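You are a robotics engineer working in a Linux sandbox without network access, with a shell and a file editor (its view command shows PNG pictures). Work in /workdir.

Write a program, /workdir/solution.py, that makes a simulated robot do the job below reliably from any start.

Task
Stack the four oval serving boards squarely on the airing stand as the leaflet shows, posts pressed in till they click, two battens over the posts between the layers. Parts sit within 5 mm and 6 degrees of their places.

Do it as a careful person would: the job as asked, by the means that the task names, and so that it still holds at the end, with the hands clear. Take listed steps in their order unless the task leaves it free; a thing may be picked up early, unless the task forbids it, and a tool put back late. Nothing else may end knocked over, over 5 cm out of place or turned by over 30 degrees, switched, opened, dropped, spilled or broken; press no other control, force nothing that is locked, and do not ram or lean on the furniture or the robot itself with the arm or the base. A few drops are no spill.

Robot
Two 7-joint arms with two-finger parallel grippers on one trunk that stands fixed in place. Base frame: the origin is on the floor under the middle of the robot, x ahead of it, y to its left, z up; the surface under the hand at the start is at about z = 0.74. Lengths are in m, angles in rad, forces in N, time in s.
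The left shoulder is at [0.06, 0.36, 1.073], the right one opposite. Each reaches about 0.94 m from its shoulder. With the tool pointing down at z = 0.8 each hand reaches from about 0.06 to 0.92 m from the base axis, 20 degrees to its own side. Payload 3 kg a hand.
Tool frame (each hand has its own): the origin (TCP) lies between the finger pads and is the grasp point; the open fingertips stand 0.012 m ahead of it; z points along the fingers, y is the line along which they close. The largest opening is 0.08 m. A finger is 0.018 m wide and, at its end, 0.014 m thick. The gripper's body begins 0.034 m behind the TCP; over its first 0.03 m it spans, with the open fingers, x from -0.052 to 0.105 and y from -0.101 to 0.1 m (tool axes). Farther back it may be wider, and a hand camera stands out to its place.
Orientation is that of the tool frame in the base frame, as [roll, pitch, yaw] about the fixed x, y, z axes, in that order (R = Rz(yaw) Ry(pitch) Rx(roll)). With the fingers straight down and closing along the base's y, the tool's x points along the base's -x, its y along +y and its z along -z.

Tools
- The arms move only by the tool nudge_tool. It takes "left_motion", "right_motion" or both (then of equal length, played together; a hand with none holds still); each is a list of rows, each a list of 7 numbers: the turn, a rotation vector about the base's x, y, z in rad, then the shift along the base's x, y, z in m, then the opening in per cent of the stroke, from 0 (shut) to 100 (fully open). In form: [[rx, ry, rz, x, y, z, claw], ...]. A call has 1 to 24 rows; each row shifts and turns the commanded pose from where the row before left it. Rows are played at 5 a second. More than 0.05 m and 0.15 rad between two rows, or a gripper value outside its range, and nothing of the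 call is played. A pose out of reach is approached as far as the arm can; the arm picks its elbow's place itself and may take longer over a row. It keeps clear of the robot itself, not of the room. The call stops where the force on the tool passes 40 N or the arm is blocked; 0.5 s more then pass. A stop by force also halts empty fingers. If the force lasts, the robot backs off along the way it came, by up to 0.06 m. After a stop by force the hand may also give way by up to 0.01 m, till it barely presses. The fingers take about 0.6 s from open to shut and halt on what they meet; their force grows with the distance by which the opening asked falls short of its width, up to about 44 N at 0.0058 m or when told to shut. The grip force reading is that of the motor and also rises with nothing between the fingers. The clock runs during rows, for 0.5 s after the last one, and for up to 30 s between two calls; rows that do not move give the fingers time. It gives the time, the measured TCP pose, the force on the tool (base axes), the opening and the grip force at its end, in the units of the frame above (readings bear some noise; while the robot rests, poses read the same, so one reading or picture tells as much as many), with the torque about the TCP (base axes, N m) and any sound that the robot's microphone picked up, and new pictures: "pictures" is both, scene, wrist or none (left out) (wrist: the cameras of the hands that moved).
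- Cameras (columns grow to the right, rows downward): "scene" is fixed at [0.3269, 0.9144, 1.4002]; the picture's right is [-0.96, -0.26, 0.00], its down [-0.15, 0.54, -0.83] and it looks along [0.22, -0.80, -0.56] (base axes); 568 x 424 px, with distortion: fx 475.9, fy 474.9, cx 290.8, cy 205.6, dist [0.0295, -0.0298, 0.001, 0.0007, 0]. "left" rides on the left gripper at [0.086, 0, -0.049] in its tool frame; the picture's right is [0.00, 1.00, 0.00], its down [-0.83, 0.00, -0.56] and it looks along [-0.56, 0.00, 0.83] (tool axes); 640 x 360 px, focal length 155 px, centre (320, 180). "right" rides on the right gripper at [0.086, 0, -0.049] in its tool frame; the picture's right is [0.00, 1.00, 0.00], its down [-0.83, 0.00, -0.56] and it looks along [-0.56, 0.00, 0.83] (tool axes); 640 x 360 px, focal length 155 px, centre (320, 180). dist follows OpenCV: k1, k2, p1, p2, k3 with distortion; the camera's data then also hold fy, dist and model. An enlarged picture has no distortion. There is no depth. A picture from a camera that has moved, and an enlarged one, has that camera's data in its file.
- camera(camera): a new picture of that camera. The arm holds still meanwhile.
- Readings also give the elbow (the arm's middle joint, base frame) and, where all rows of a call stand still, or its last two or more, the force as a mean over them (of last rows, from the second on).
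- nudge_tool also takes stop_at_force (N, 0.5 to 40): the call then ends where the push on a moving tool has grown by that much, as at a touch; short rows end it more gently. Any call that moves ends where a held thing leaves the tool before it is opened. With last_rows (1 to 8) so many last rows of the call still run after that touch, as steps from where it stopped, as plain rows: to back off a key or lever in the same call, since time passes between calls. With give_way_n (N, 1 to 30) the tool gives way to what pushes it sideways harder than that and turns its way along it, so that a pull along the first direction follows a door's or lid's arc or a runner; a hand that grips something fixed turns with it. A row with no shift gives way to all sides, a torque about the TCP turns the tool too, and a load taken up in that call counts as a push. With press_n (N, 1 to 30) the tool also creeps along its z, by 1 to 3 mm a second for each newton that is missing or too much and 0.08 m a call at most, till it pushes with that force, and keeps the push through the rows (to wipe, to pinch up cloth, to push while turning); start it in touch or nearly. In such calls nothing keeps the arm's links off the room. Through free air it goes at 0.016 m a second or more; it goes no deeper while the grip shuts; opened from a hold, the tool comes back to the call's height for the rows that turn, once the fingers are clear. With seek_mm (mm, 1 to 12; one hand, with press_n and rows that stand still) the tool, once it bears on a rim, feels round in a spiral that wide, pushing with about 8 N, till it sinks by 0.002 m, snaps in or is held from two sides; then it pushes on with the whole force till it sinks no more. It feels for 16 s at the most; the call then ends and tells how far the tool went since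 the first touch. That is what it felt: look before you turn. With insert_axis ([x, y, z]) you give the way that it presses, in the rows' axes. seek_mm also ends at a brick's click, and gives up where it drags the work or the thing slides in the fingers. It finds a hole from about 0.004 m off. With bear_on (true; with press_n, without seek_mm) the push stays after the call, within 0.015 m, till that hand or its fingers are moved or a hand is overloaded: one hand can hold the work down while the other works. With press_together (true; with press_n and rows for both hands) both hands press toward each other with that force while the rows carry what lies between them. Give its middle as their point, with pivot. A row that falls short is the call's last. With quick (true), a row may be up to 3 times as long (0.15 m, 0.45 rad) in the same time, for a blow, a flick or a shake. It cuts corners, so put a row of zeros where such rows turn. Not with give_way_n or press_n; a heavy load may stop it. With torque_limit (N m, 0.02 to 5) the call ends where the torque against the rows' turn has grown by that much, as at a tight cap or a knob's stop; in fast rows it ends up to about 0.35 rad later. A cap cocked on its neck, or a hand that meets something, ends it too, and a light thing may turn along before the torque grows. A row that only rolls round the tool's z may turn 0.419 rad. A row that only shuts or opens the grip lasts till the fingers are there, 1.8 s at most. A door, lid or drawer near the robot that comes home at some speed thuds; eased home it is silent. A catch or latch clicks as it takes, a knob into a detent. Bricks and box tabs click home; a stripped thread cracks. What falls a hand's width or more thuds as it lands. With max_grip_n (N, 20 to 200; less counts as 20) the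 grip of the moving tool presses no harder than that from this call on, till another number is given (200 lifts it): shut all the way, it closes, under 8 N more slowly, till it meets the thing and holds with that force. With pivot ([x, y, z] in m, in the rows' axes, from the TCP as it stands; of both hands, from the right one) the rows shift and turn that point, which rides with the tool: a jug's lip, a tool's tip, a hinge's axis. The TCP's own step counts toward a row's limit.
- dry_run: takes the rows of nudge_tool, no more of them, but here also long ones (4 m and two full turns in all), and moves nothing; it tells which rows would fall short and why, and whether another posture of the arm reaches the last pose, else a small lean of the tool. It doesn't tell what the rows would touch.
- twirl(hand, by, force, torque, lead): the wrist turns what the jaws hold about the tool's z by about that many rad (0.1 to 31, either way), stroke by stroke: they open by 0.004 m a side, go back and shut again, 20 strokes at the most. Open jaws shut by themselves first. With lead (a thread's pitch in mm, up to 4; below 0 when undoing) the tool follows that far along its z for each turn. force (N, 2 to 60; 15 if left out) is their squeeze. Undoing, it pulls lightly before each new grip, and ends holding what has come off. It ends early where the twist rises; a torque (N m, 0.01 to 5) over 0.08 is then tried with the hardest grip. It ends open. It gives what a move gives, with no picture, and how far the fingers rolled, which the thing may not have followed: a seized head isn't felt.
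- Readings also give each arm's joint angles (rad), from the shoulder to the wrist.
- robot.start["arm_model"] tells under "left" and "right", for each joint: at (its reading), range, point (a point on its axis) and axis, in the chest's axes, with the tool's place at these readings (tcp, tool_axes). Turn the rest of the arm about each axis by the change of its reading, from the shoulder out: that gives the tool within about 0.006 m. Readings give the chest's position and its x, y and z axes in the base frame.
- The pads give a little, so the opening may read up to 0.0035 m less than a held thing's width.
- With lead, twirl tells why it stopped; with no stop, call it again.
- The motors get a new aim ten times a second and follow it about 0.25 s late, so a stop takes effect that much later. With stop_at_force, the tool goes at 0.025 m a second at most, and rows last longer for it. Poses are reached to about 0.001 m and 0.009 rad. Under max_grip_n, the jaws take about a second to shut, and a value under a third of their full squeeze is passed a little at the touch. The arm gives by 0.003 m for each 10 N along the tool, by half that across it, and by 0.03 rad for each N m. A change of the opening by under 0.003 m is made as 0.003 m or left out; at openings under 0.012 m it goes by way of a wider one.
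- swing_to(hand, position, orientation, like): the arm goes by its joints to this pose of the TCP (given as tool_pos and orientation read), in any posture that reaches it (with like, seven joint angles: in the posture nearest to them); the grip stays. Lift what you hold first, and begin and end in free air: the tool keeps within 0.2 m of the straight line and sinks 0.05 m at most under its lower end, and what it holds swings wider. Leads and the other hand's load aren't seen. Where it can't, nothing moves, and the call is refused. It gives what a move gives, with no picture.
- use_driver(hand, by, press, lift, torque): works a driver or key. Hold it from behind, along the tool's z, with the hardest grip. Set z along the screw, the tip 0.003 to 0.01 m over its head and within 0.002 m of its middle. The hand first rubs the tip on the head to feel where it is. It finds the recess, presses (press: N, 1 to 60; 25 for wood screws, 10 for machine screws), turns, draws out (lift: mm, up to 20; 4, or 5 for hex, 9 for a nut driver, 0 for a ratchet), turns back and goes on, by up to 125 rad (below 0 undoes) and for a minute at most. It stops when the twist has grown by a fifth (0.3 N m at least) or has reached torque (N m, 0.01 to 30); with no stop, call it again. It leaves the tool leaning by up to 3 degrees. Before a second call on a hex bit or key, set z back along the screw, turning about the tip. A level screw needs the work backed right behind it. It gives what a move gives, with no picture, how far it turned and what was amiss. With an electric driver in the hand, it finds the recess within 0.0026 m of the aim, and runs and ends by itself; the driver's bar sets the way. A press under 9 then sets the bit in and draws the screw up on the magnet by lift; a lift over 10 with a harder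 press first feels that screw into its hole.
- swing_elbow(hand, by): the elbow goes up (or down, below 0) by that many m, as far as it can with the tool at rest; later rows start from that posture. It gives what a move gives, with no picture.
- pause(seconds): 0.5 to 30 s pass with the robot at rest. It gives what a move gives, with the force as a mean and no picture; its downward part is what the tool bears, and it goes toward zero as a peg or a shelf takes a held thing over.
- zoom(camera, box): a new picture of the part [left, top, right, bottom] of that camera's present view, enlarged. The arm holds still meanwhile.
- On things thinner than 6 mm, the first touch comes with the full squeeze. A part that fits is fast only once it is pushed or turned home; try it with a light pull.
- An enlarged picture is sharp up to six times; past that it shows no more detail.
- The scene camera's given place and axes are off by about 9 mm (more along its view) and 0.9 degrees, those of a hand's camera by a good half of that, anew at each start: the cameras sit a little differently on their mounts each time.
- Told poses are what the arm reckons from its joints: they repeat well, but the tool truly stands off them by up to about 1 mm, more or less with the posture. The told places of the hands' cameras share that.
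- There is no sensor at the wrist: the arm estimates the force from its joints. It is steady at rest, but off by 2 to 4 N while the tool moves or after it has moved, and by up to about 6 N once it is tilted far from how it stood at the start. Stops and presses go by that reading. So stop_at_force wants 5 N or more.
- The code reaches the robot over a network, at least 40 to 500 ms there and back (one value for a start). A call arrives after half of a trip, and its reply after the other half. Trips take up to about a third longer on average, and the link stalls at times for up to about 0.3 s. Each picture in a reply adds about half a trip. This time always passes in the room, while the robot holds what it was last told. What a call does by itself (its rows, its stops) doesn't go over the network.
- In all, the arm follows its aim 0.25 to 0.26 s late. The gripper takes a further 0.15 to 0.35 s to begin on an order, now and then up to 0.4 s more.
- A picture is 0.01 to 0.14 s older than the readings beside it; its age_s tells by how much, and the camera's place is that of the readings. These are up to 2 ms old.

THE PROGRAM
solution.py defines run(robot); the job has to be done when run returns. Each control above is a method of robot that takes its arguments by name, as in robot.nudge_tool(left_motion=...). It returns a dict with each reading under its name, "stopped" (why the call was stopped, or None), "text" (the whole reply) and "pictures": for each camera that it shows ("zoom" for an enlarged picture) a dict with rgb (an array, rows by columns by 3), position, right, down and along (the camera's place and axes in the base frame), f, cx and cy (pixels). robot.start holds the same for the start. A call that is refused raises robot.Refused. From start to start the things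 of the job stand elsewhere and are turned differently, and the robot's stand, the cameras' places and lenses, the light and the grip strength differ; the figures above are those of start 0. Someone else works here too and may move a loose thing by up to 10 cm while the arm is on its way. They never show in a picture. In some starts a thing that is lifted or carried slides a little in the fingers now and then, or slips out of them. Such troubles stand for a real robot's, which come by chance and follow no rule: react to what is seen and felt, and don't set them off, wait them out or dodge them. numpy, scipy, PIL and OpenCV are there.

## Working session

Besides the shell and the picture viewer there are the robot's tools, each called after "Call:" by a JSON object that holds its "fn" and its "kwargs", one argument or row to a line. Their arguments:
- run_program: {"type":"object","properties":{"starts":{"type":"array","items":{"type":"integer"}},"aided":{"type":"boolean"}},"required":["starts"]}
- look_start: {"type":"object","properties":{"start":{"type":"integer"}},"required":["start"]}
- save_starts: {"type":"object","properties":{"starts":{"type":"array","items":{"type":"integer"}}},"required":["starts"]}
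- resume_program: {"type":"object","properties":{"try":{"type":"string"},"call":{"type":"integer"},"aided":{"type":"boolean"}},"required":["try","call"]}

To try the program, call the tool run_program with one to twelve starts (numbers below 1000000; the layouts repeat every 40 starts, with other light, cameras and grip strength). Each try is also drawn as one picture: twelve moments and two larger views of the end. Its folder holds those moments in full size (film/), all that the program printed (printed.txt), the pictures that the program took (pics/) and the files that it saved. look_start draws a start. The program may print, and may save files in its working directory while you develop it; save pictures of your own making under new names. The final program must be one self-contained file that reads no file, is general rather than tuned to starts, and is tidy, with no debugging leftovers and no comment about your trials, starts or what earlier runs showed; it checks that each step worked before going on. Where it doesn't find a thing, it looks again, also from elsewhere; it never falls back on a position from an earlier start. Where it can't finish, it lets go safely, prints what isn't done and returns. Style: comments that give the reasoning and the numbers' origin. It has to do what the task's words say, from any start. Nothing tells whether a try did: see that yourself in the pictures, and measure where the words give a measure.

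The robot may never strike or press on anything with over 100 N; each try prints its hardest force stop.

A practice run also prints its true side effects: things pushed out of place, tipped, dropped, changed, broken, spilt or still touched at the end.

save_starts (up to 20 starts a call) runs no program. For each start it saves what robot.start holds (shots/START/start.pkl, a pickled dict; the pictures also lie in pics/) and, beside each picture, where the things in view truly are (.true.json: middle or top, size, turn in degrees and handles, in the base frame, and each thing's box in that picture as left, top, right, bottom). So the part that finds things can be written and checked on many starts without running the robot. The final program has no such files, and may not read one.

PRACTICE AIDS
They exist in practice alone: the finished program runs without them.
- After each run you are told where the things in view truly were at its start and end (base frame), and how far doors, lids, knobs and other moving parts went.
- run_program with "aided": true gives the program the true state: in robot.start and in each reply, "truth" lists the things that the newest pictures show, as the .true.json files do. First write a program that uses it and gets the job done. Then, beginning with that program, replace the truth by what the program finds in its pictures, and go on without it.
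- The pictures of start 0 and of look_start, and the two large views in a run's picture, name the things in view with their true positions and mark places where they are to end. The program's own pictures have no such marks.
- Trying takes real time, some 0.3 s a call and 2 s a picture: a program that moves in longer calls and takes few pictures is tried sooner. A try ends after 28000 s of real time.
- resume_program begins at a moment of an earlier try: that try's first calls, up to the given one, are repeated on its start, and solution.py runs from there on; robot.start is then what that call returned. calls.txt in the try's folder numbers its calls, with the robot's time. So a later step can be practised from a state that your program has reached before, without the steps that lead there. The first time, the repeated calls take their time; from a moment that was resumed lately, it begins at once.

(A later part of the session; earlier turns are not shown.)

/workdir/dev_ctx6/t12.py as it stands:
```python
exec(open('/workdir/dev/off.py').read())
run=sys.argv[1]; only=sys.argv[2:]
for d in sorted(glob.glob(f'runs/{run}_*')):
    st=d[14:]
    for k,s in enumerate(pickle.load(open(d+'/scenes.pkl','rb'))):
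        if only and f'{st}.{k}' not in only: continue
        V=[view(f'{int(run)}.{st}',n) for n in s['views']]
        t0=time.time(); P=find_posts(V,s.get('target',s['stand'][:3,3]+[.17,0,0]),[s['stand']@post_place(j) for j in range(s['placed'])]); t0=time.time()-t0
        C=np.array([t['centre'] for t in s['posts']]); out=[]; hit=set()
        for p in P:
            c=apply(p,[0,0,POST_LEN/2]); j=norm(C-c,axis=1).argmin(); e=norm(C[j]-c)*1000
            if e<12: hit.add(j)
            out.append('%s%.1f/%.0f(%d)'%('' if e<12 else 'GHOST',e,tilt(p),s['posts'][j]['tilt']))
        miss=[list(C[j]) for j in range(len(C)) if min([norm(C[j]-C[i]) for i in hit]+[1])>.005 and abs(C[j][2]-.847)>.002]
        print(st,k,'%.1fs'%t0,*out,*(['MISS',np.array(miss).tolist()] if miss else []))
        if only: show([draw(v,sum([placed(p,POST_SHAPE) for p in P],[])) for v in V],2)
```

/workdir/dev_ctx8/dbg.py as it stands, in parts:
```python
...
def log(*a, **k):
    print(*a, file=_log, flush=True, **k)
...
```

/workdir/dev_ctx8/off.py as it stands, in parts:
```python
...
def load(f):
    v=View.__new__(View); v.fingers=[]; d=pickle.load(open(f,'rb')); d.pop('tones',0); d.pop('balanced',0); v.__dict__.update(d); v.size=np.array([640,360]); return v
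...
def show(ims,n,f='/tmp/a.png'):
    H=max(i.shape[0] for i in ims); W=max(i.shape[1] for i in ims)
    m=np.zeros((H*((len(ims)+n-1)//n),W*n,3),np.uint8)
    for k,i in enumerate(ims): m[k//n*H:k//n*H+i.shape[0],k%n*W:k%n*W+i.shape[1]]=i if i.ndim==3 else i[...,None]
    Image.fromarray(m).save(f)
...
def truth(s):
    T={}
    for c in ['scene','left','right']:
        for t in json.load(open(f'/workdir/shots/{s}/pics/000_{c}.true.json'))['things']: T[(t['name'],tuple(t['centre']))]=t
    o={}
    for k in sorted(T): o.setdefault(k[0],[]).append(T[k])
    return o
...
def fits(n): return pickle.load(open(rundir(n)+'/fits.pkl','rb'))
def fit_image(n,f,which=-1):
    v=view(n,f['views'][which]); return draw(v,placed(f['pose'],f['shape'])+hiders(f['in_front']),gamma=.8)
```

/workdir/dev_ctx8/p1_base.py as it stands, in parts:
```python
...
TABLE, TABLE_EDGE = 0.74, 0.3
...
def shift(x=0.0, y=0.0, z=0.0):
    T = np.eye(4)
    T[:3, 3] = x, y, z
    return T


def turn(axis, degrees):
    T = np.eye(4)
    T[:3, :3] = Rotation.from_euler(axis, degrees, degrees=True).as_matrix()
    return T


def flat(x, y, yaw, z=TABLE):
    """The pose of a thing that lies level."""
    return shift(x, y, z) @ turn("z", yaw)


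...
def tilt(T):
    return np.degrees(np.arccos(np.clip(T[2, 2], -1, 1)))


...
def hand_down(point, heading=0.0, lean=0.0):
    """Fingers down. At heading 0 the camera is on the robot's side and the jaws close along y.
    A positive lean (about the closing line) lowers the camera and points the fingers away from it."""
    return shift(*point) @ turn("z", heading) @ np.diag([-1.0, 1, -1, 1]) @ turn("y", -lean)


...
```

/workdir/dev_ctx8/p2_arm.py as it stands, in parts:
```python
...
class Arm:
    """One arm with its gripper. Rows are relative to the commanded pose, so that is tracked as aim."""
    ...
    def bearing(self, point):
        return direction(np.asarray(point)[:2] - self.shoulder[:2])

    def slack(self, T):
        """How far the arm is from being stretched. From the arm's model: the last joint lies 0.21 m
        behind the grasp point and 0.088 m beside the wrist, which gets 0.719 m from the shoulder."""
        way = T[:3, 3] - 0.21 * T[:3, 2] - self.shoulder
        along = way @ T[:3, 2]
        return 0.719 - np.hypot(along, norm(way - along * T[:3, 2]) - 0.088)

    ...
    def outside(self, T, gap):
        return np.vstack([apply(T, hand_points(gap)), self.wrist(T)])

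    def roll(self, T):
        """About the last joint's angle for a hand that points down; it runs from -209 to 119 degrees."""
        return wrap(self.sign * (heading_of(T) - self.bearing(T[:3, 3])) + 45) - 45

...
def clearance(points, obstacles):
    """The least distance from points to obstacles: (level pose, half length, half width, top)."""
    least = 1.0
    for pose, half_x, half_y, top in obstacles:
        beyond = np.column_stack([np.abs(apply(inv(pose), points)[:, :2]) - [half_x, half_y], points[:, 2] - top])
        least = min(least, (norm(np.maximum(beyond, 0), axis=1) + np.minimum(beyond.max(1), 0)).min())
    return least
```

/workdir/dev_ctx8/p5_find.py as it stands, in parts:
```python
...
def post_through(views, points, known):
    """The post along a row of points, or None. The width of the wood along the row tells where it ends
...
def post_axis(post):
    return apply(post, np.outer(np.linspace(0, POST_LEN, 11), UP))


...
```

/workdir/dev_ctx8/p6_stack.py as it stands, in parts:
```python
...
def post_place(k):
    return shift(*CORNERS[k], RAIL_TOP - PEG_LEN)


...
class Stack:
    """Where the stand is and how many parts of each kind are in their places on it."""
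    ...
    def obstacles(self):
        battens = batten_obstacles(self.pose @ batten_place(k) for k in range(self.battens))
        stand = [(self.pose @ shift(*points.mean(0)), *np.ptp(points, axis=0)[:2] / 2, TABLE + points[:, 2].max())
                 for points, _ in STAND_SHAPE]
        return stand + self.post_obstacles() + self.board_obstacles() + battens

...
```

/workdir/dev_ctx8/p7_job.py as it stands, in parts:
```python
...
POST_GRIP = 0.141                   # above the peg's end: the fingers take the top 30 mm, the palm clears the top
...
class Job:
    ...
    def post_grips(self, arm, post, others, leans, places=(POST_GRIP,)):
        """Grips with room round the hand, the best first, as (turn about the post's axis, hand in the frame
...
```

```bash
cd /workdir
for s in 2 8; do echo == $s; grep -B60 -m1 "TROUBLE no post can" runs/034_start$s/log.txt | grep -v "trav\|LOOK" | sed 's/ q \[[^]]*\]//; s/ F \[[^]]*\]//' | cut -c1-190 | tail -14; done; cat dev/t12.py | head -30
```

```text
== 2
   FIT 37 [23] fit_post<lift_post<lay_out_post share 0.54 d [-0.   0.4  0. ] [-0. -0.  0.] at [0.7422 0.1649 0.7683] 2.9
127.3 l 9 feel<feel_down<close_on 7 p [0.7231, 0.1631, 0.806] op 0.0241 
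130.3 l 12 feel<feel_down<close_on 7 p [0.7234, 0.163, 0.7721] op 0.0241 
131.6 l 2 grip<close_on<lift_post p [0.7234, 0.163, 0.7719] op 0.0127 
132.8 l 3 move<lift_post<lay_out_post p [0.7235, 0.1633, 0.7979] op 0.0127 
133.5 l 1 move<lift_post<lay_out_post p [0.7219, 0.1639, 0.7935] op 0.0127 
148.0 l 24 feel<put_down<lay_out_post 7 p [0.3479, 0.1622, 0.7777] op 0.0127 
151.6 l 15 feel<put_down<lay_out_post 7 p [0.3482, 0.1623, 0.7527] op 0.0127 ['stopped in row 15 (left hand): touch']
152.6 l 2 feel<put_down<lay_out_post 7 p [0.3482, 0.1623, 0.7526] op 0.0127 ['stopped in row 2 (left hand): touch']
154.0 l 2 grip<let_go<put_down p [0.3482, 0.1623, 0.7527] op 0.0257 
156.5 l 6 move<rise<put_down p [0.3474, 0.1619, 0.9898] op 0.0257 
   FIT 38 [24, 25, 26, 27] fit_post<post_through<find_rods share 0.92 d [0.6 0.4 1.2] [-0.5  0.3  0. ] at [0.3475 0.2353 0.7479] -90.4
   FIT 39 [24, 25, 26, 27] fit_post<post_through<find_rods share 0.41 d [-1.4  6.9  9.2] [ 6.9  0.5 -0. ] at [ 0.382  -0.0528  0.8964] 134.6
TROUBLE no post can be taken take_post<take_post<add
== 8
315.6 l 24 feel<feel_down<lift_post 7 p [0.4947, 0.4416, 0.8704] op 0.0238 
319.9 l 18 feel<feel_down<lift_post 7 p [0.4948, 0.4414, 0.8175] op 0.0238 
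   FIT 104 [53] fit_post<lift_post<lay_out_post share 0.83 d [ 0. -0.  0.] [-0.  0.  0.] at [0.5124 0.4504 0.7482] -0.1
323.1 l 9 feel<feel_down<close_on 7 p [0.4946, 0.4414, 0.7928] op 0.0238 
326.2 l 12 feel<feel_down<close_on 7 p [0.4947, 0.4415, 0.7584] op 0.0238 
327.6 l 2 grip<close_on<lift_post p [0.4946, 0.4416, 0.7583] op 0.0122 
329.0 l 3 move<lift_post<lay_out_post p [0.4947, 0.4415, 0.7837] op 0.0122 
344.9 l 24 feel<put_down<lay_out_post 7 p [0.3503, 0.1679, 0.7859] op 0.0122 
348.9 l 15 feel<put_down<lay_out_post 7 p [0.3505, 0.1681, 0.7581] op 0.0122 ['stopped in row 15 (left hand): touch']
350.3 l 2 feel<put_down<lay_out_post 7 p [0.3502, 0.1676, 0.7581] op 0.0122 ['stopped in row 2 (left hand): touch']
351.9 l 2 grip<let_go<put_down p [0.3503, 0.1677, 0.758] op 0.0263 
353.9 l 6 move<rise<put_down p [0.3506, 0.1681, 0.9891] op 0.0263 
   FIT 105 [54, 55, 56, 57] fit_post<post_through<find_rods share 0.94 d [ 1.  -0.9 -1.8] [ 0.2 -0.  -0. ] at [0.3492 0.1888 0.7479] -89.5
TROUBLE no post can be taken take_post<take_post<add
exec(open('/workdir/dev/off.py').read())
def known(s):
    k=Stack(s['stand']); k.posts=s['placed']; return k.placed_shape()
run=sys.argv[1]; only=sys.argv[2:]
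for d in sorted(glob.glob(f'runs/{run}_*')):
    st=d[14:]
    for k,s in enumerate(pickle.load(open(d+'/scenes.pkl','rb'))):
        if only and f'{st}.{k}' not in only: continue
        V=[view(f'{int(run)}.{st}',n) for n in s['views']]
        t0=time.time(); P=find_posts(V,s.get('target',s['stand'][:3,3]+[.17,0,0]),known(s)); t0=time.time()-t0
        C=np.array([t['centre'] for t in s['posts']]); out=[]; hit=set()
        for p in P:
            c=apply(p,[0,0,POST_LEN/2]); j=norm(C-c,axis=1).argmin(); e=norm(C[j]-c)*1000
            if e<12: hit.add(j)
            out.append('%s%.1f/%.0f(%d)'%('' if e<12 else 'GHOST',e,tilt(p),s['posts'][j]['tilt']))
        miss=[list(C[j]) for j in range(len(C)) if min([norm(C[j]-C[i]) for i in hit]+[1])>.005 and abs(C[j][2]-.847)>.002]
        print(st,k,'%.1fs'%t0,*out,*(['MISS',np.array(miss).tolist()] if miss else []))
        if only: show([draw(v,sum([placed(p,POST_SHAPE) for p in P],[])) for v in V],2)
```

```bash
cd /workdir; cat dev/off.py; cat > /tmp/t20.py <<'E'
exec(open('/workdir/dev/off.py').read())
def fakejob(stand,posts=0):
    job=Job.__new__(Job); job.stack=Stack(stand); job.stack.posts=posts; job.rack=[]; job.blocked=[]; job.expected=[]; job.laid_out=[]
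    arms=[]
    for side in ('left','right'):
        a=Arm.__new__(Arm); a.side=side; a.sign=1 if side=='left' else -1; a.shoulder=np.array([.06,.36*a.sign,1.073]); arms.append(a)
    job.left,job.right=job.arms=arms
    return job
if __name__=='__main__':
  for st,fi,np_ in ((2,38,1),(8,105,3)):
    F=pickle.load(open(f'runs/034_start{st}/fits.pkl','rb'))
    post=F[fi]['pose']@shift(z=-.1)
    stand=[f for f in F[:fi] if len(f['spread'])==6 and list(f['spread'])==[0.003, 0.003, 0, 0, 0, 0.02]][-1]['pose']
    job=fakejob(stand,np_); arm=job.left
    print(st,post[:3,3],post[:3,2])
    socket=stand@post_place(np_); socket=flat(*socket[:2,3],arm.bearing(socket[:3,3]),socket[2,3]+.05)
    for by,local in job.post_grips(arm,post,[],(15,25,35,50)):
        T=socket@local
        print(by,np.round(local[:3,3],3),'tilt',round(tilt(local)),'slack',round(arm.slack(T),3),'roll',round(arm.roll(T)))
    for by in (0,180):
      for lean in (35,50):
        g=post@turn('z',by)@hand_down([0,0,POST_GRIP],0,lean)
        print('  ',by,lean,round(tilt(g)),round(arm.slack(g),3),round(arm.roll(g)),[round(clearance(arm.outside(shift(z=r)@g,.024),[(np.eye(4),2,2,TABLE)]),4) for r in (0,.004,.008,.011)], round(clearance(arm.outside(g,.024),job.stack.obstacles()),4))
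E
python3 /tmp/t20.py
```

```text
import pickle,glob,json,sys,time,types
for _p in sorted(glob.glob('/workdir/dev/p[0-9]_*.py')): exec(compile(open(_p).read(),_p,'exec'))
from PIL import Image
np.set_printoptions(precision=4,suppress=True,linewidth=200)
def load(f):
    v=View.__new__(View); v.fingers=[]; d=pickle.load(open(f,'rb')); d.pop('tones',0); d.pop('balanced',0); v.__dict__.update(d); v.size=np.array([640,360]); return v
def draw(v,shape,k=1,gamma=1):
    im=cv2.resize((255*(v.rgb/255.)**gamma).astype(np.uint8),None,fx=k,fy=k,interpolation=cv2.INTER_CUBIC)
    P,N,C=outline(v,shape+v.fingers)
    for u in v.project(P): cv2.circle(im,tuple(np.round((u+.5)*k-.5).astype(int)),0 if k==1 else 1,(0,255,0),-1)
    return im
def show(ims,n,f='/tmp/a.png'):
    H=max(i.shape[0] for i in ims); W=max(i.shape[1] for i in ims)
    m=np.zeros((H*((len(ims)+n-1)//n),W*n,3),np.uint8)
    for k,i in enumerate(ims): m[k//n*H:k//n*H+i.shape[0],k%n*W:k%n*W+i.shape[1]]=i if i.ndim==3 else i[...,None]
    Image.fromarray(m).save(f)
def start(s): return pickle.load(open(f'/workdir/shots/{s}/start.pkl','rb'))
def start_view(s,side):
    S=start(s); e=Eye(Arm(None,side,S),S['pictures'][side]); v=View(S['pictures'][side],e); e.learn_grey(v); return v
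def truth(s):
    T={}
    for c in ['scene','left','right']:
        for t in json.load(open(f'/workdir/shots/{s}/pics/000_{c}.true.json'))['things']: T[(t['name'],tuple(t['centre']))]=t
    o={}
    for k in sorted(T): o.setdefault(k[0],[]).append(T[k])
    return o
exec(open('/workdir/dev/chain.py').read())
def rundir(n): return glob.glob("/workdir/runs/%03d_start%s" % (int(str(n).split(".")[0]), (str(n).split(".")+["*"])[1]))[0]
def view(n,k):
    v=load(f'{rundir(n)}/v{k:03d}.pkl'); v.rgb=np.asarray(Image.open(f'{rundir(n)}/v{k:03d}.png')); return v
def fits(n): return pickle.load(open(rundir(n)+'/fits.pkl','rb'))
def fit_image(n,f,which=-1):
    v=view(n,f['views'][which]); return draw(v,placed(f['pose'],f['shape'])+hiders(f['in_front']),gamma=.8)
2 [0.3473 0.1353 0.7485] [ 0.0014  1.     -0.0052]
   0 35 125 0.441 106 [np.float64(-0.0088), np.float64(-0.0048), np.float64(-0.0008), np.float64(0.0022)] 0.0677
   0 50 140 0.467 106 [np.float64(-0.0072), np.float64(-0.0032), np.float64(0.0008), np.float64(0.0038)] 0.0648
   180 35 55 0.247 -74 [np.float64(-0.1956), np.float64(-0.1916), np.float64(-0.1876), np.float64(-0.1846)] 0.067
   180 50 40 0.209 -74 [np.float64(-0.2338), np.float64(-0.2298), np.float64(-0.2258), np.float64(-0.2228)] 0.0638
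8 [0.3492 0.0888 0.7479] [-0.0003  1.     -0.0001]
   0 35 125 0.447 114 [np.float64(-0.0083), np.float64(-0.0043), np.float64(-0.0003), np.float64(0.0027)] 0.0924
   0 50 140 0.466 114 [np.float64(-0.0071), np.float64(-0.0031), np.float64(0.0009), np.float64(0.0039)] 0.0927
   180 35 55 0.258 -66 [np.float64(-0.1945), np.float64(-0.1905), np.float64(-0.1865), np.float64(-0.1835)] 0.092
   180 50 40 0.216 -66 [np.float64(-0.2331), np.float64(-0.2291), np.float64(-0.2251), np.float64(-0.2221)] 0.092
```

```bash
cd /workdir; f(){ sed 's/ q \[[^]]*\]//; s/ F \[[^]]*\]//; s/<take_post.*share/ share/; s/<find_rods//' | cut -c1-165; }; echo == 5; grep "TROUBLE\|FIT.*post\|touch\|STEP\|DROP\|grip<" runs/034_start5/log.txt | grep -v "put_post\|share 0.[0-3].*zzz" | f | sed -n '6,62p'
```

```text
== 5
   FIT 11 [8, 9, 10, 11] fit_post<post_through share 0.59 d [-0.1 -0.2 -1.1] [-0.1 -0.5 -0. ] at [0.7832 0.0731 0.8469] -9.9
   FIT 12 [8, 9, 10, 11] fit_post<post_through share 0.13 d [-0.8  1.2  0.1] [ 2.4  0.9 -0. ] at [0.9095 0.0398 0.8421] 140.2
   FIT 13 [8, 9, 10, 11] fit_post<post_through share 0.20 d [-0.1 -2.7  7.7] [ 1.1  1.8 -0. ] at [0.8955 0.0443 0.8527] 139.7
   FIT 14 [8, 9, 10, 11] fit_post<post_through share 0.14 d [ 1.9 -1.7 -3.8] [-2.4  1.3 -0. ] at [0.8772 0.051  0.8648] 139.1
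   FIT 15 [8, 9, 10, 11] fit_post<post_through share 0.10 d [1.5 1.5 0.5] [-2.7 -0.6  0. ] at [0.8989 0.0178 0.8503] 88.6
   FIT 16 [8, 9, 10, 11] fit_post<post_through share 0.08 d [ 4.8  4.2 -6.8] [ 2.  -0.3  0. ] at [ 0.7091 -0.0545  0.8273] -177.6
   FIT 17 [8, 9, 10, 11] fit_post<post_through share 0.12 d [ 1.1  0.4 -4.5] [ 4.4  1.5 -0. ] at [0.6516 0.0092 0.9218] 141.3
   FIT 18 [8, 9, 10, 11] fit_post<post_through share 0.10 d [ 4.9  1.  -0.6] [ 0.2 -2.4 -0. ] at [ 0.8773 -0.0575  0.8319] -29.8
   FIT 19 [8, 9, 10, 11] fit_post<post_through share 0.15 d [-4.2 -5.6  2.8] [-2.5  2.3  0. ] at [ 0.8762 -0.0128  0.8202] 68.6
   FIT 20 [12] fit_post<lift_post share 0.80 d [-0.2  0.   0. ] [ 0.  0. -0.] at [0.7876 0.1732 0.8473] -15.0
60.0 l 2 grip<close_on<lift_post p [0.788, 0.1721, 0.8884] op 0.0137 
STEP post 2
   FIT 24 [16] fit_post<lift_post share 0.80 d [-0.5  0.1  0. ] [ 0.  0. -0.] at [0.7852 0.1233 0.8475] -15.0
100.6 l 2 grip<close_on<lift_post p [0.7845, 0.1233, 0.8884] op 0.0137 
DROP 3 6 [0.6761 0.0955 0.9578]
TROUBLE dropped on purpose cut<move<carry_post
106.5 l 2 grip<recover p [0.677, 0.095, 0.9577] op 0.0 
   FIT 25 [17, 18, 19, 20] fit_post<post_through share 0.69 d [ 1.8  0.8 -1.3] [-0.1 -3.6 -0. ] at [0.7812 0.0231 0.8471] 132.8
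   FIT 26 [17, 18, 19, 20] fit_post<post_through share 0.70 d [13.1  5.4  3.1] [ 2.5 -6.9 -0. ] at [0.7325 0.0702 0.7494] 83.6
   FIT 27 [17, 18, 19, 20] fit_post<post_through share 0.70 d [-0.7 -0.3 -3.4] [ 0.  -0.9 -0. ] at [0.7839 0.073  0.8467] 153.4
   FIT 28 [17, 18, 19, 20] fit_post<post_through share 0.19 d [-0.8 -0.8  1.1] [-2.2  0.7  0. ] at [0.9035 0.0426 0.8468] 145.2
   FIT 29 [17, 18, 19, 20] fit_post<post_through share 0.14 d [ 0.4 -3.4 -6.1] [ 2.1  3.6 -0. ] at [0.9014 0.0358 0.8463] 144.0
   FIT 30 [17, 18, 19, 20] fit_post<post_through share 0.17 d [-0.7  5.3  0.2] [4.6 3.8 0. ] at [0.9006 0.0543 0.8516] 127.7
   FIT 31 [17, 18, 19, 20] fit_post<post_through share 0.26 d [1.7 3.7 5.7] [-3.4 -2.9  0. ] at [ 0.7633 -0.0646  0.8061] 144.6
   FIT 32 [17, 18, 19, 20] fit_post<post_through share 0.09 d [ 4.5 -5.7  2.9] [ 1.5 -0.9  0. ] at [ 0.8783 -0.038   0.835 ] 30.2
   FIT 33 [17, 18, 19, 20] fit_post<post_through share 0.09 d [ 3.6 -0.1 -2.4] [ 1.4 -1.7 -0. ] at [ 0.8785 -0.0586  0.8307] -28.0
   FIT 34 [17, 18, 19, 20] fit_post<post_through share 0.17 d [0.  0.7 4. ] [-2.7 -2.1 -0. ] at [0.8846 0.1022 0.8741] 99.1
   FIT 35 [17, 18, 19, 20] fit_post<post_through share 0.11 d [ 1.9 -0.1  0.1] [-2.5  0.8  0. ] at [0.6929 0.0297 0.8413] 62.1
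   FIT 36 [17, 18, 19, 20] fit_post<post_through share 0.15 d [-4.5 -2.2 -1.3] [ 2.8 -4.8 -0. ] at [0.6399 0.0257 0.9317] 134.6
   FIT 37 [23] fit_post<lift_post<lay_out_post share 0.40 d [-0.   1.2  0. ] [-0. -0. -0.] at [0.7336 0.0699 0.7494] 83.6
164.0 l 12 feel<feel_down<close_on 7 p [0.7491, 0.1406, 0.7746] op 0.0246 ['stopped in row 7 (left hand): touch']
165.4 l 7 feel<feel_down<close_on 7 p [0.7496, 0.1405, 0.7745] op 0.0246 ['stopped in row 3 (left hand): touch']
TROUBLE the hand met something on the way down feel_down<close_on<lift_post
   FIT 38 [24, 25, 26, 27] fit_post<post_through share 0.73 d [9.7 3.8 0.1] [ 2.3 -7.   0. ] at [0.7325 0.07   0.7491] 83.4
   FIT 39 [24, 25, 26, 27] fit_post<post_through share 0.68 d [-0.8 -0.5 -2.5] [-0.3 -1.7  0. ] at [0.7839 0.073  0.8469] 141.1
   FIT 40 [24, 25, 26, 27] fit_post<post_through share 0.71 d [ 0.2  0.4 -1.4] [ 0.1 -2.2 -0. ] at [0.7812 0.023  0.8467] 143.2
   FIT 41 [24, 25, 26, 27] fit_post<post_through share 0.19 d [-1.5  0.1 -3.6] [ 3.1 -0.2 -0. ] at [0.9126 0.0376 0.8405] 160.2
   FIT 42 [24, 25, 26, 27] fit_post<post_through share 0.21 d [-0.4 -0.9  2.1] [ 6.7 -1.1  0. ] at [0.8844 0.0575 0.8628] 162.4
   FIT 43 [24, 25, 26, 27] fit_post<post_through share 0.25 d [ 0.5 -2.7 -0.8] [ 2.8  2.6 -0. ] at [0.8927 0.0382 0.8516] 160.2
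   FIT 44 [24, 25, 26, 27] fit_post<post_through share 0.14 d [-1.2  2.8  3.3] [-0.2  0.3  0. ] at [ 0.8731 -0.01    0.8138] 68.1
   FIT 45 [24, 25, 26, 27] fit_post<post_through share 0.07 d [-0.8 -3.7 -2. ] [ 2.1 -0.7 -0. ] at [0.625  0.0262 0.9221] 147.9
   FIT 46 [24, 25, 26, 27] fit_post<post_through share 0.27 d [8.6 2.2 1.8] [-0.2 -1.3 -0. ] at [0.6612 0.3762 0.893 ] 85.5
   FIT 47 [24, 25, 26, 27] fit_post<post_through share 0.13 d [3.7 1.  2.3] [-0.1  3.5 -0. ] at [ 0.8828 -0.0598  0.834 ] -25.8
   FIT 48 [24, 25, 26, 27] fit_post<post_through share 0.23 d [1.7 4.8 4.9] [-3.  -2.4  0. ] at [ 0.7627 -0.0651  0.8067] 144.0
   FIT 49 [24, 25, 26, 27] fit_post<post_through share 0.17 d [ 0.3 -4.9  8.7] [-0.3  2.3 -0. ] at [ 0.8834 -0.0205  0.8384] 77.7
   FIT 50 [28] fit_post<lift_post<lay_out_post share 0.44 d [0.  1.5 0. ] [ 0.  0. -0.] at [0.734  0.0697 0.7491] 83.4
215.7 l 12 feel<feel_down<close_on 7 p [0.745, 0.118, 0.7757] op 0.0246 ['stopped in row 7 (left hand): touch']
217.0 l 7 feel<feel_down<close_on 7 p [0.745, 0.1182, 0.7757] op 0.0246 ['stopped in row 3 (left hand): touch']
TROUBLE the hand met something on the way down feel_down<close_on<lift_post
   FIT 51 [29, 30, 31, 32] fit_post<post_through share 0.68 d [ 0.1  0.3 -2.2] [-0.  -1.7  0. ] at [0.7812 0.0232 0.847 ] 130.1
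   FIT 52 [29, 30, 31, 32] fit_post<post_through share 0.66 d [-0.3 -0.7 -2.9] [-0.1 -1.7 -0. ] at [0.784  0.0732 0.8469] 148.0
   FIT 53 [29, 30, 31, 32] fit_post<post_through share 0.68 d [12.1  4.9  1.2] [ 4.1 -9.4  0. ] at [0.7327 0.0695 0.7486] 87.6
   FIT 54 [29, 30, 31, 32] fit_post<post_through share 0.17 d [ 0.2 -6.   1.4] [1. 1. 0.] at [0.8937 0.052  0.8556] 147.8
   FIT 55 [29, 30, 31, 32] fit_post<post_through share 0.20 d [-1.1  6.9  0.1] [ 1.9  3.7 -0. ] at [0.9036 0.0496 0.8485] 130.8
   FIT 56 [29, 30, 31, 32] fit_post<post_through share 0.18 d [ 0.  -5.2  0.2] [ 2.3  4.7 -0. ] at [0.907  0.0326 0.8425] 145.7
   FIT 57 [29, 30, 31, 32] fit_post<post_through share 0.24 d [-0.5 -0.9  3.9] [ 2.7 -0.6  0. ] at [0.8976 0.0553 0.8538] 139.5
   FIT 58 [29, 30, 31, 32] fit_post<post_through share 0.23 d [2.4 2.2 5.5] [-3.6 -2.3 -0. ] at [ 0.7595 -0.0601  0.8108] 146.8
```

```bash
cd /workdir; f(){ sed 's/ q \[[^]]*\]//; s/<take_post.*share/ share/; s/<find_rods//; s/<put_post//; s/stopped in row//; s/(left hand)//' | cut -c1-175; }; echo == 9; awk '/DROP/{n++} n>=2' runs/034_start9/log.txt | grep -v "post_through.* share 0.[0-3]\|trav\|LOOK\|park\|trim" | f | sed -n '1,48p'
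```

```text
== 9
DROP 5 8 [0.696  0.2135 1.0899]
157.5 l 2 grip<recover p [0.696, 0.2134, 1.0899] F [-0.4, 1.0, 3.0] op 0.0 
   FIT 42 [27, 28, 29, 30] fit_post<post_through share 0.40 d [ 1.3  0.1 -2.2] [-0.2 -0.  -0. ] at [0.7412 0.1401 0.7687] -14.3
   FIT 45 [27, 28, 29, 30] fit_post<post_through share 0.78 d [-5.2  0.8 -0.6] [-1.  -0.5 -0. ] at [0.6484 0.1636 0.7675] -18.3
198.2 l 24 feel<feel_down<lift_post 7 p [0.7205, 0.1442, 0.8697] F [-0.7, 0.6, 1.1] op 0.024 
201.4 l 13 feel<feel_down<lift_post 7 p [0.7206, 0.1441, 0.8319] F [-1.1, 2.0, 1.4] op 0.024 
   FIT 54 [33] fit_post<lift_post<lay_out_post share 1.00 d [-0.  -0.3  0. ] [-0. -0.  0.] at [0.6484 0.1639 0.7675] -18.3
204.1 l 9 feel<feel_down<close_on 7 p [0.7204, 0.1443, 0.8068] F [-1.4, 1.5, 1.0] op 0.024 
207.0 l 12 feel<feel_down<close_on 7 p [0.7208, 0.1443, 0.7721] F [-2.5, 1.6, 3.2] op 0.024 
208.4 l 2 grip<close_on<lift_post p [0.7208, 0.1442, 0.772] F [-2.5, 1.5, 2.5] op 0.0125 
209.6 l 3 move<lift_post<lay_out_post p [0.7204, 0.144, 0.7978] F [-2.1, 1.3, 1.4] op 0.0125 
224.8 l 24 feel<put_down<lay_out_post 7 p [0.3506, 0.187, 0.7784] F [-2.6, 1.5, 0.6] op 0.0125 
228.2 l 15 feel<put_down<lay_out_post 7 p [0.3511, 0.1881, 0.7544] F [-2.9, 1.3, 1.6] op 0.0125 [' 15 : touch']
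229.3 l 3 feel<put_down<lay_out_post 7 p [0.3513, 0.1878, 0.7544] F [-2.5, 1.8, 1.4] op 0.0125 ['stops so far: 1, the hardest at 40 N', ' 3 : the force on the tool passed its 
230.5 l 2 grip<let_go<put_down p [0.3511, 0.1877, 0.7544] F [-1.3, 1.2, 2.5] op 0.0265 ['stops so far: 1, the hardest at 40 N']
233.4 l 6 move<rise<put_down p [0.3509, 0.1871, 0.99] F [-2.7, 1.3, 1.9] op 0.0265 ['stops so far: 1, the hardest at 40 N']
   FIT 55 [34, 35, 36, 37] fit_post<post_through share 0.83 d [ 1.1 -0.5 -0.9] [ 0.1 -0.   0. ] at [0.3508 0.1128 0.7472] 90.2
261.5 l 24 feel<feel_down<lift_post 7 p [0.3516, 0.0725, 0.8666] F [-0.9, -0.1, 1.7] op 0.0235 ['stops so far: 1, the hardest at 40 N']
265.5 l 17 feel<feel_down<lift_post 7 p [0.3519, 0.0728, 0.8158] F [-1.3, -0.8, 1.1] op 0.0235 ['stops so far: 1, the hardest at 40 N']
   FIT 64 [38] fit_post<lift_post share 0.93 d [ 0.  -0.3  0. ] [0. 0. 0.] at [0.3506 0.1128 0.7472] 90.2
268.1 l 9 feel<feel_down<close_on 7 p [0.352, 0.0728, 0.7911] F [-2.2, -0.3, 0.2] op 0.0235 ['stops so far: 1, the hardest at 40 N']
271.1 l 12 feel<feel_down<close_on 7 p [0.3519, 0.0728, 0.7563] F [-1.2, 0.4, 2.1] op 0.0235 ['stops so far: 1, the hardest at 40 N']
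272.5 l 2 grip<close_on<lift_post p [0.3518, 0.0728, 0.7563] F [-1.0, 0.3, 2.2] op 0.0125 ['stops so far: 1, the hardest at 40 N']
273.6 l 3 move<lift_post<take_post p [0.3516, 0.0727, 0.7822] F [-1.0, 0.2, -0.1] op 0.0125 ['stops so far: 1, the hardest at 40 N']
   FIT 65 [39] fit<refit share 0.98 d [ 0.9 -1.1  0. ] [ 0.   0.  -0.3] at [0.6048 0.1324 0.74  ] -93.0
   FIT 66 [39] fit<refit share 0.98 d [-0.  0.  0.] [ 0.  0. -0.] at [0.6049 0.1324 0.74  ] -93.0
282.0 l 6 move<put_post p [0.7004, 0.2149, 0.9551] F [1.0, 0.0, 0.2] op 0.0125 ['stops so far: 1, the hardest at 40 N']
286.4 l 24 feel<put_post 6 p [0.7009, 0.2143, 0.9223] F [0.5, 1.4, 1.5] op 0.0125 ['stops so far: 1, the hardest at 40 N', ' 19 : touch']
287.6 l 11 feel<put_post 6 p [0.7008, 0.2143, 0.9223] F [0.1, 1.5, 2.1] op 0.0125 ['stops so far: 1, the hardest at 40 N', ' 4 : touch']
   FIT 67 [40, 41] see_held<see_peg share 0.37 d [-0.9  0.6  0. ] [ 0.2 -0.5 -0. ] at [0.7001 0.2151 0.9223] -13.1
289.0 l 1 move<put_post p [0.7008, 0.2139, 0.9272] F [-0.3, 1.9, 0.9] op 0.0125 ['stops so far: 1, the hardest at 40 N']
290.0 l 2 move<put_post p [0.6877, 0.2154, 0.9266] F [-0.3, 0.8, -0.2] op 0.0125 ['stops so far: 1, the hardest at 40 N']
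294.8 l 6 feel<put_post 6 p [0.687, 0.2158, 0.9221] F [0.4, -0.1, 0.4] op 0.0125 ['stops so far: 1, the hardest at 40 N', ' 6 : touch']
296.0 l 4 feel<put_post 6 p [0.6872, 0.2151, 0.9221] F [-1.1, -0.3, 1.4] op 0.0125 ['stops so far: 1, the hardest at 40 N', ' 4 : touch']
   FIT 68 [42, 43] see_held<see_peg share 0.53 d [-1.6  0.2  0. ] [-0.2 -0.5  0. ] at [0.6857 0.2157 0.9221] -13.1
297.5 l 1 move<put_post p [0.6871, 0.2158, 0.9264] F [-0.4, 0.6, 0.7] op 0.0125 ['stops so far: 1, the hardest at 40 N']
298.3 l 1 move<put_post p [0.69, 0.2147, 0.9266] F [-0.2, 0.1, 1.0] op 0.0125 ['stops so far: 1, the hardest at 40 N']
303.0 l 6 feel<put_post 6 p [0.6898, 0.2152, 0.9219] F [-1.3, 0.8, 1.7] op 0.0125 ['stops so far: 1, the hardest at 40 N', ' 5 : touch']
304.2 l 4 feel<put_post 6 p [0.6898, 0.2151, 0.9219] F [-1.2, -0.2, 2.8] op 0.0125 ['stops so far: 1, the hardest at 40 N', ' 3 : touch']
   FIT 69 [44, 45] see_held<see_peg share 0.51 d [-1.3 -0.1  0. ] [ 0.2 -0.1  0. ] at [0.6886 0.2153 0.9219] -13.1
305.6 l 1 move<put_post p [0.6899, 0.2152, 0.9271] F [-1.9, 1.2, 0.8] op 0.0125 ['stops so far: 1, the hardest at 40 N']
306.3 l 1 move<put_post p [0.6913, 0.2148, 0.9262] F [-1.5, 0.3, 0.2] op 0.0125 ['stops so far: 1, the hardest at 40 N']
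308.6 l 6 feel<put_post 6 p [0.6903, 0.2142, 0.9221] F [-1.6, -0.7, 0.3] op 0.0125 ['stops so far: 1, the hardest at 40 N', ' 5 : touch']
309.8 l 4 feel<put_post 6 p [0.6903, 0.2142, 0.922] F [-1.6, -0.6, 0.1] op 0.0125 ['stops so far: 1, the hardest at 40 N', ' 3 : touch']
   FIT 70 [46, 47] see_held<see_peg share 0.53 d [-1.2  0.1  0. ] [ 0.2 -0.3 -0. ] at [0.6892 0.2146 0.922 ] -13.1
311.1 l 1 move<put_post p [0.6904, 0.2143, 0.9263] F [-0.4, -0.6, -0.9] op 0.0125 ['stops so far: 1, the hardest at 40 N']
311.9 l 1 move<put_post p [0.6918, 0.2137, 0.9257] F [-1.5, -0.4, 0.6] op 0.0125 ['stops so far: 1, the hardest at 40 N']
314.5 l 6 feel<put_post 6 p [0.6919, 0.2136, 0.922] F [-0.4, -0.2, 1.7] op 0.0125 ['stops so far: 1, the hardest at 40 N', ' 5 : touch']
```

```bash
cd /workdir; cat > /tmp/t21.py <<'E'
exec(open('/workdir/dev/off.py').read())
F=fits('34.9')
ims=[fit_image('34.9',F[64]),fit_image('34.9',F[67],0),fit_image('34.9',F[67],1),fit_image('34.9',F[70],1)]
show(ims,2)
E
python3 /tmp/t21.py
```

```text
(no output)
```

View /tmp/a.png

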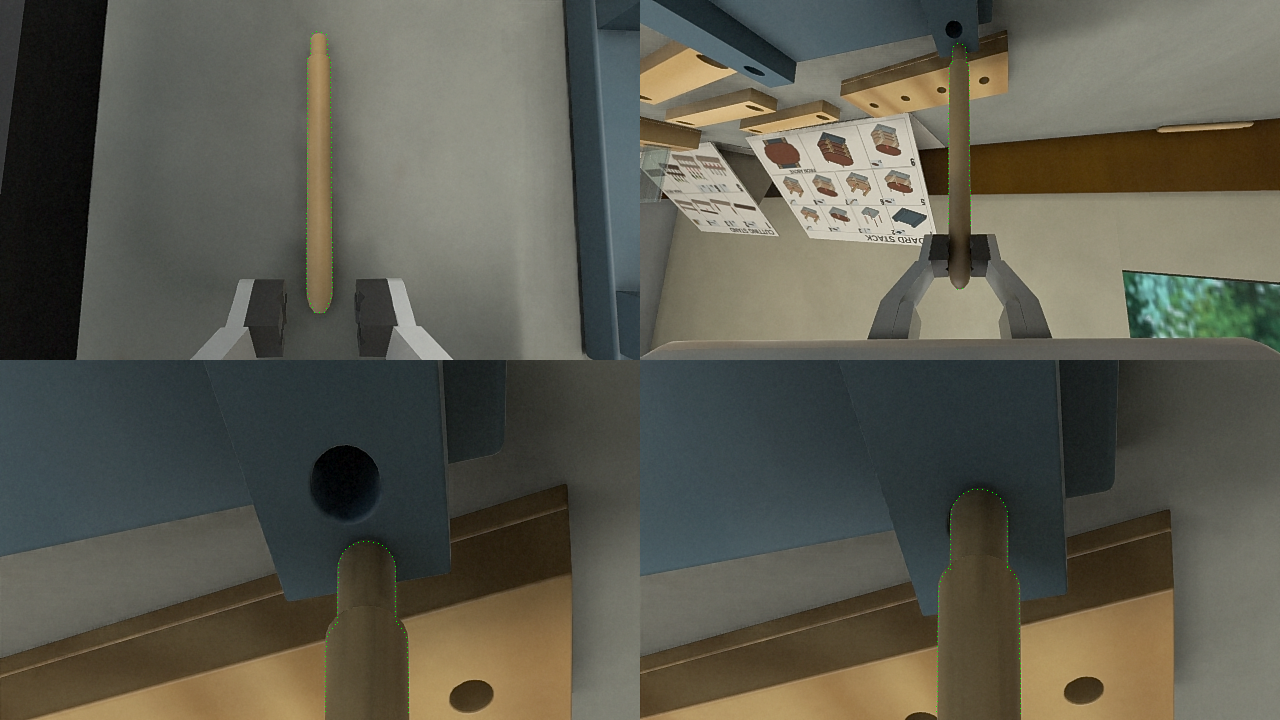

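```bash
cd /workdir; f(){ sed 's/ q \[[^]]*\]//; s/<put_post//; s/stopped in row//; s/(left hand)//; s/.stops so far: 1, the hardest at 40 N.//' | cut -c1-150; }; grep -B4 "TROUBLE a post does not click\|TROUBLE the left" runs/034_start9/log.txt | grep -v LOOK | f; echo; grep -h -B2 "snap" runs/034_start6/log.txt | f;  grep -h "snap" runs/033_start*/log.txt | awk '{print $9}' | sort | uniq -c | sort -k2 | awk '{printf "%s×%s ",$1,$2}'
```

```text
373.1 l 1 move<put_post p [0.6951, 0.213, 0.9252] F [-0.8, -0.6, 1.8] op 0.0125 []
374.9 l 6 feel<put_post 6 p [0.6955, 0.2136, 0.9147] F [-1.1, 0.9, 0.6] op 0.0125 []
378.3 l 17 put_post<add 30 p [0.6954, 0.2121, 0.9066] F [-2.5, 0.4, 1.5] op 0.0125 [, ' 15 : touch']
381.5 l 13 put_post<add 38 p [0.6956, 0.2121, 0.9066] F [-2.3, 0.3, -1.2] op 0.0125 []
TROUBLE a post does not click put_post<add
--
402.1 l 1 move<trim p [0.6947, 0.2134, 0.9229] F [-0.5, 0.5, 0.6] op 0.0125 []
404.6 l 6 feel<put_post 6 p [0.6944, 0.2128, 0.9155] F [0.5, 0.3, 1.0] op 0.0125 []
408.4 l 16 put_post<add 30 p [0.6958, 0.212, 0.9062] F [-3.6, 0.8, 20.8] op 0.0125 []
409.2 l 1 put_post<add 38 p [0.6958, 0.212, 0.9062] F [-3.7, 0.9, 20.5] op 0.0125 []
TROUBLE a post does not click put_post<add
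--
429.6 l 1 move<trim p [0.6942, 0.2146, 0.9231] F [-0.4, 1.7, 0.6] op 0.0125 []
431.4 l 6 feel<put_post 6 p [0.6947, 0.2145, 0.9128] F [-0.8, 0.1, 0.5] op 0.0125 []
435.1 l 16 put_post<add 30 p [0.6962, 0.2132, 0.9058] F [-4.0, -1.2, 28.5] op 0.0125 []
435.9 l 1 put_post<add 38 p [0.6962, 0.2132, 0.9058] F [-3.8, -1.1, 28.1] op 0.0125 []
TROUBLE a post does not click put_post<add
--
   FIT 98 [87, 88] see_held<see_peg share 0.41 d [ 0.6 -0.   0. ] [0.  0.4 0. ] at [0.7082 0.2104 0.9195] -12.8
507.8 l 1 move<put_post p [0.7082, 0.2107, 0.9237] F [-1.5, 0.4, 0.8] op 0.0125 []
508.8 l 2 move<put_post p [0.7017, 0.2119, 0.9237] F [0.4, -0.2, 2.8] op 0.0125 ['left hand out of reach, approached as far as the arm can: row 2 (row
TROUBLE the left arm was stopped on its way move<put_post
--
   FIT 101 [90, 91] see_held<see_peg share 0.47 d [ 0.1 -0.1  0. ] [ 0.2  0.5 -0. ] at [0.707  0.2109 0.9194] -13.0
525.7 l 1 move<put_post p [0.7077, 0.2103, 0.9244] F [0.2, -0.3, 2.4] op 0.0125 []
526.6 l 2 move<put_post p [0.7009, 0.212, 0.9244] F [0.7, 0.7, 1.5] op 0.0125 ['left hand out of reach, approached as far as the arm can: row 2 (row 2
TROUBLE the left arm was stopped on its way move<put_post

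66.0 l 2 move<put_post p [0.5186, 0.2458, 0.9285] F [1.4, -2.6, 2.5] op 0.0134 
67.8 l 6 feel<put_post 6 p [0.5188, 0.2456, 0.9193] F [1.1, -3.0, 2.7] op 0.0134 
71.1 l 19 put_post<add 30 p [0.5191, 0.2453, 0.9101] F [-0.5, -1.2, 1.4] op 0.0134 ['heard: snap', ' 13 : touch']
--
143.2 l 1 move<trim p [0.5349, 0.0759, 0.9256] F [0.6, -0.8, 0.2] op 0.0134 
145.0 l 6 feel<put_post 6 p [0.5345, 0.0757, 0.9158] F [1.2, -0.3, 2.9] op 0.0134 
148.1 l 17 put_post<add 30 p [0.5343, 0.0745, 0.9078] F [-3.6, -1.9, 2.9] op 0.0134 ['heard: snap', ' 12 : touch']
--
182.7 l 1 move<trim p [0.6912, 0.2603, 0.9263] F [-0.1, -1.1, 1.0] op 0.0134 
184.5 l 6 feel<put_post 6 p [0.6912, 0.2598, 0.9156] F [-0.7, 0.0, 3.3] op 0.0134 
188.2 l 18 put_post<add 30 p [0.6921, 0.2601, 0.9083] F [-0.2, -0.9, 3.6] op 0.0134 ['heard: snap', ' 15 : touch']
--
480.6 l 1 move<trim p [0.6983, 0.0945, 0.9271] F [-0.3, -1.9, -0.1] op 0.0127 
482.4 l 6 feel<put_post 6 p [0.6982, 0.0943, 0.9174] F [1.5, -2.2, 0.3] op 0.0127 
486.6 l 18 put_post<add 30 p [0.6989, 0.0931, 0.8941] F [-2.0, -2.1, 23.8] op 0.0127 ['heard: snap']
1×0.9056] 2×0.9069] 2×0.9071] 2×0.9074] 7×0.9076] 1×0.9079] 2×0.9081] 2×0.9082] 5×0.9083] 4×0.9084] 3×0.9085] 4×0.9086] 2×0.9088] 3×0.9089] 3×0.908] 1×0.9093] 1×0.9096] 1×0.9098] 1×0.909] 1×0.91] 
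```

```bash
cd /workdir; python3 - <<'E'
exec(open('/workdir/dev/off.py').read())
T=truth(11)
for k in ('board holder','post holder'):
    print({a:b for a,b in T[k][0].items() if a not in ('box',)})
print([ (t['centre'],t['yaw']) for t in T['oval serving board']])
print([ (k,len(v)) for k,v in T.items()])
for k in T:
    if 'leaf' in k or 'card' in k: print(T[k][0])
E
grep "LOOK.*look_for_boards\|LOOK.*lift_post<lay" runs/034_start11/log.txt | head; python3 - <<'E'
import re
from PIL import Image
L=open('/workdir/runs/034_start11/log.txt').read()
n=[int(x) for x in re.findall(r'LOOK (\d+) left look_for_boards',L)][:2]
ims=[Image.open(f'/workdir/runs/034_start11/v{k:03d}.png').crop((160,0,520,300)).resize((648,540),Image.LANCZOS) for k in n]
o=Image.new('RGB',(1296,540))
for k,i in enumerate(ims): o.paste(i,(k*648,0))
o.save('/tmp/a.png')
E
```

```text
   LOOK 52 left look_for_boards<lay_out_post<take_post zoom 1.0
   LOOK 53 left look_for_boards<lay_out_post<take_post zoom 1.0
   LOOK 102 left lift_post<lay_out_post<take_post zoom 1.6
   LOOK 127 left lift_post<lay_out_post<take_post zoom 1.6
   LOOK 140 left lift_post<lay_out_post<take_post zoom 1.6Traceback (most recent call last):
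  File "<stdin>", line 4, in <module>
KeyError: 'board holder'
```

View /tmp/a.png

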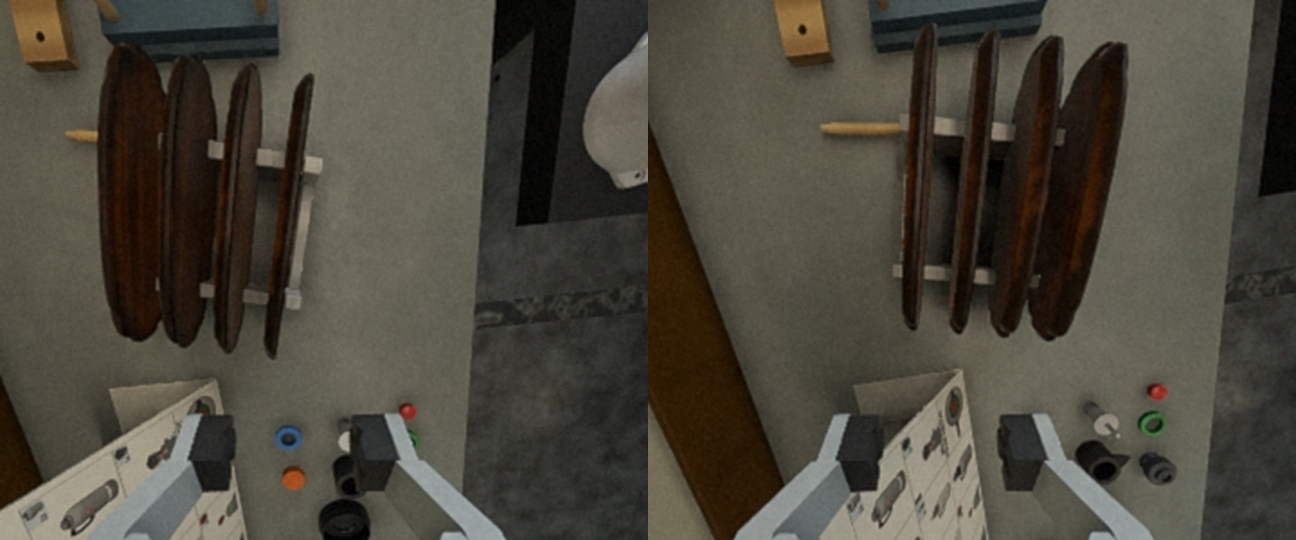

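```bash
cd /workdir; grep "FIT.*lift_post<lay" runs/034_start11/log.txt | cut -c1-150; awk '/STEP post 4/{f=1} f' runs/034_start11/log.txt | grep "post_through.* share 0.[4-9]" | cut -c1-150 | head -5;  awk '/STEP post 4/{f=1} f' runs/034_start7/log.txt | grep "post_through.* share 0.[4-9]" | cut -c1-150 | head -3
python3 - <<'E'
import re
exec(open('/workdir/dev/off.py').read())
L=open('/workdir/runs/034_start11/log.txt').read()
F=fits('34.11'); n=[int(x) for x in re.findall(r'FIT (\d+) .*lift_post<lay',L)]
ims=[fit_image('34.11',F[n[0]])]
L=open('/workdir/runs/034_start7/log.txt').read(); L=L[L.index('STEP post 4'):]
F=fits('34.7'); n=[int(x) for x in re.findall(r'FIT (\d+) .*post_through.* share 0.[5-9]',L)]
ims+=[fit_image('34.7',F[n[0]],1)]
print(post_axis(F[n[0]]['pose']@shift(z=-.1))[[0,-1]])
show(ims,2)
E
```

```text
   FIT 244 [102] fit_post<lift_post<lay_out_post share 0.23 d [ 0.   1.5 -0. ] [-0. -0. -0.] at [0.7887 0.3144 0.7483] -178.2
   FIT 313 [127] fit_post<lift_post<lay_out_post share 0.30 d [0.  2.6 0. ] [0. 0. 0.] at [0.7889 0.3144 0.7491] -179.3
   FIT 349 [140] fit_post<lift_post<lay_out_post share 0.30 d [0.  2.3 0. ] [ 0.  0. -0.] at [0.7888 0.3141 0.7493] -175.7
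   FIT 71 [40, 41, 42, 43] fit_post<post_through<find_rods share 0.62 d [ 6.5  2.8 -1.4] [ 0.6 -0.9  0. ] at [0.789  0.3128 0.7478] -10.2
   FIT 76 [40, 41, 42, 43] fit_post<post_through<find_rods share 0.62 d [ 0.6 -0.4 -2.7] [-0.5 -2.2 -0. ] at [0.789  0.3128 0.7477] -3.4
   FIT 86 [44, 45, 46, 47] fit_post<post_through<find_rods share 0.44 d [ 5.7 -0.1 -4.2] [-0.9 -4.6  0. ] at [0.7889 0.3128 0.7476] 166.4
   FIT 92 [48, 49, 50, 51] fit_post<post_through<find_rods share 0.57 d [7.2 8.2 0.7] [ 5.4 -4.5  0. ] at [0.7888 0.3122 0.7489] -175.7
   FIT 104 [54, 55, 56, 57] fit_post<post_through<find_rods share 0.62 d [ 3.3  1.6 -1.4] [ 1.2 -1.7  0. ] at [0.789  0.3127 0.7478] -20.0
   FIT 105 [50, 51, 52, 53] fit_post<post_through<find_rods share 0.89 d [ 1.   0.3 -1. ] [-0.2 -0.1  0. ] at [0.4036 0.287  0.7474] -162.0
   FIT 107 [50, 51, 52, 53] fit_post<post_through<find_rods share 0.55 d [ 1.1 -6.   3.3] [ 0.9 -0.2  0. ] at [ 0.5605 -0.0104  0.9106] 142.4
   FIT 108 [50, 51, 52, 53] fit_post<post_through<find_rods share 0.52 d [ 0.6 -0.9  2.9] [0.4 0.3 0. ] at [ 0.5593 -0.0083  0.9124] 142.4
[[0.4986 0.3182 0.7472]
 [0.3475 0.2686 0.7476]]
```

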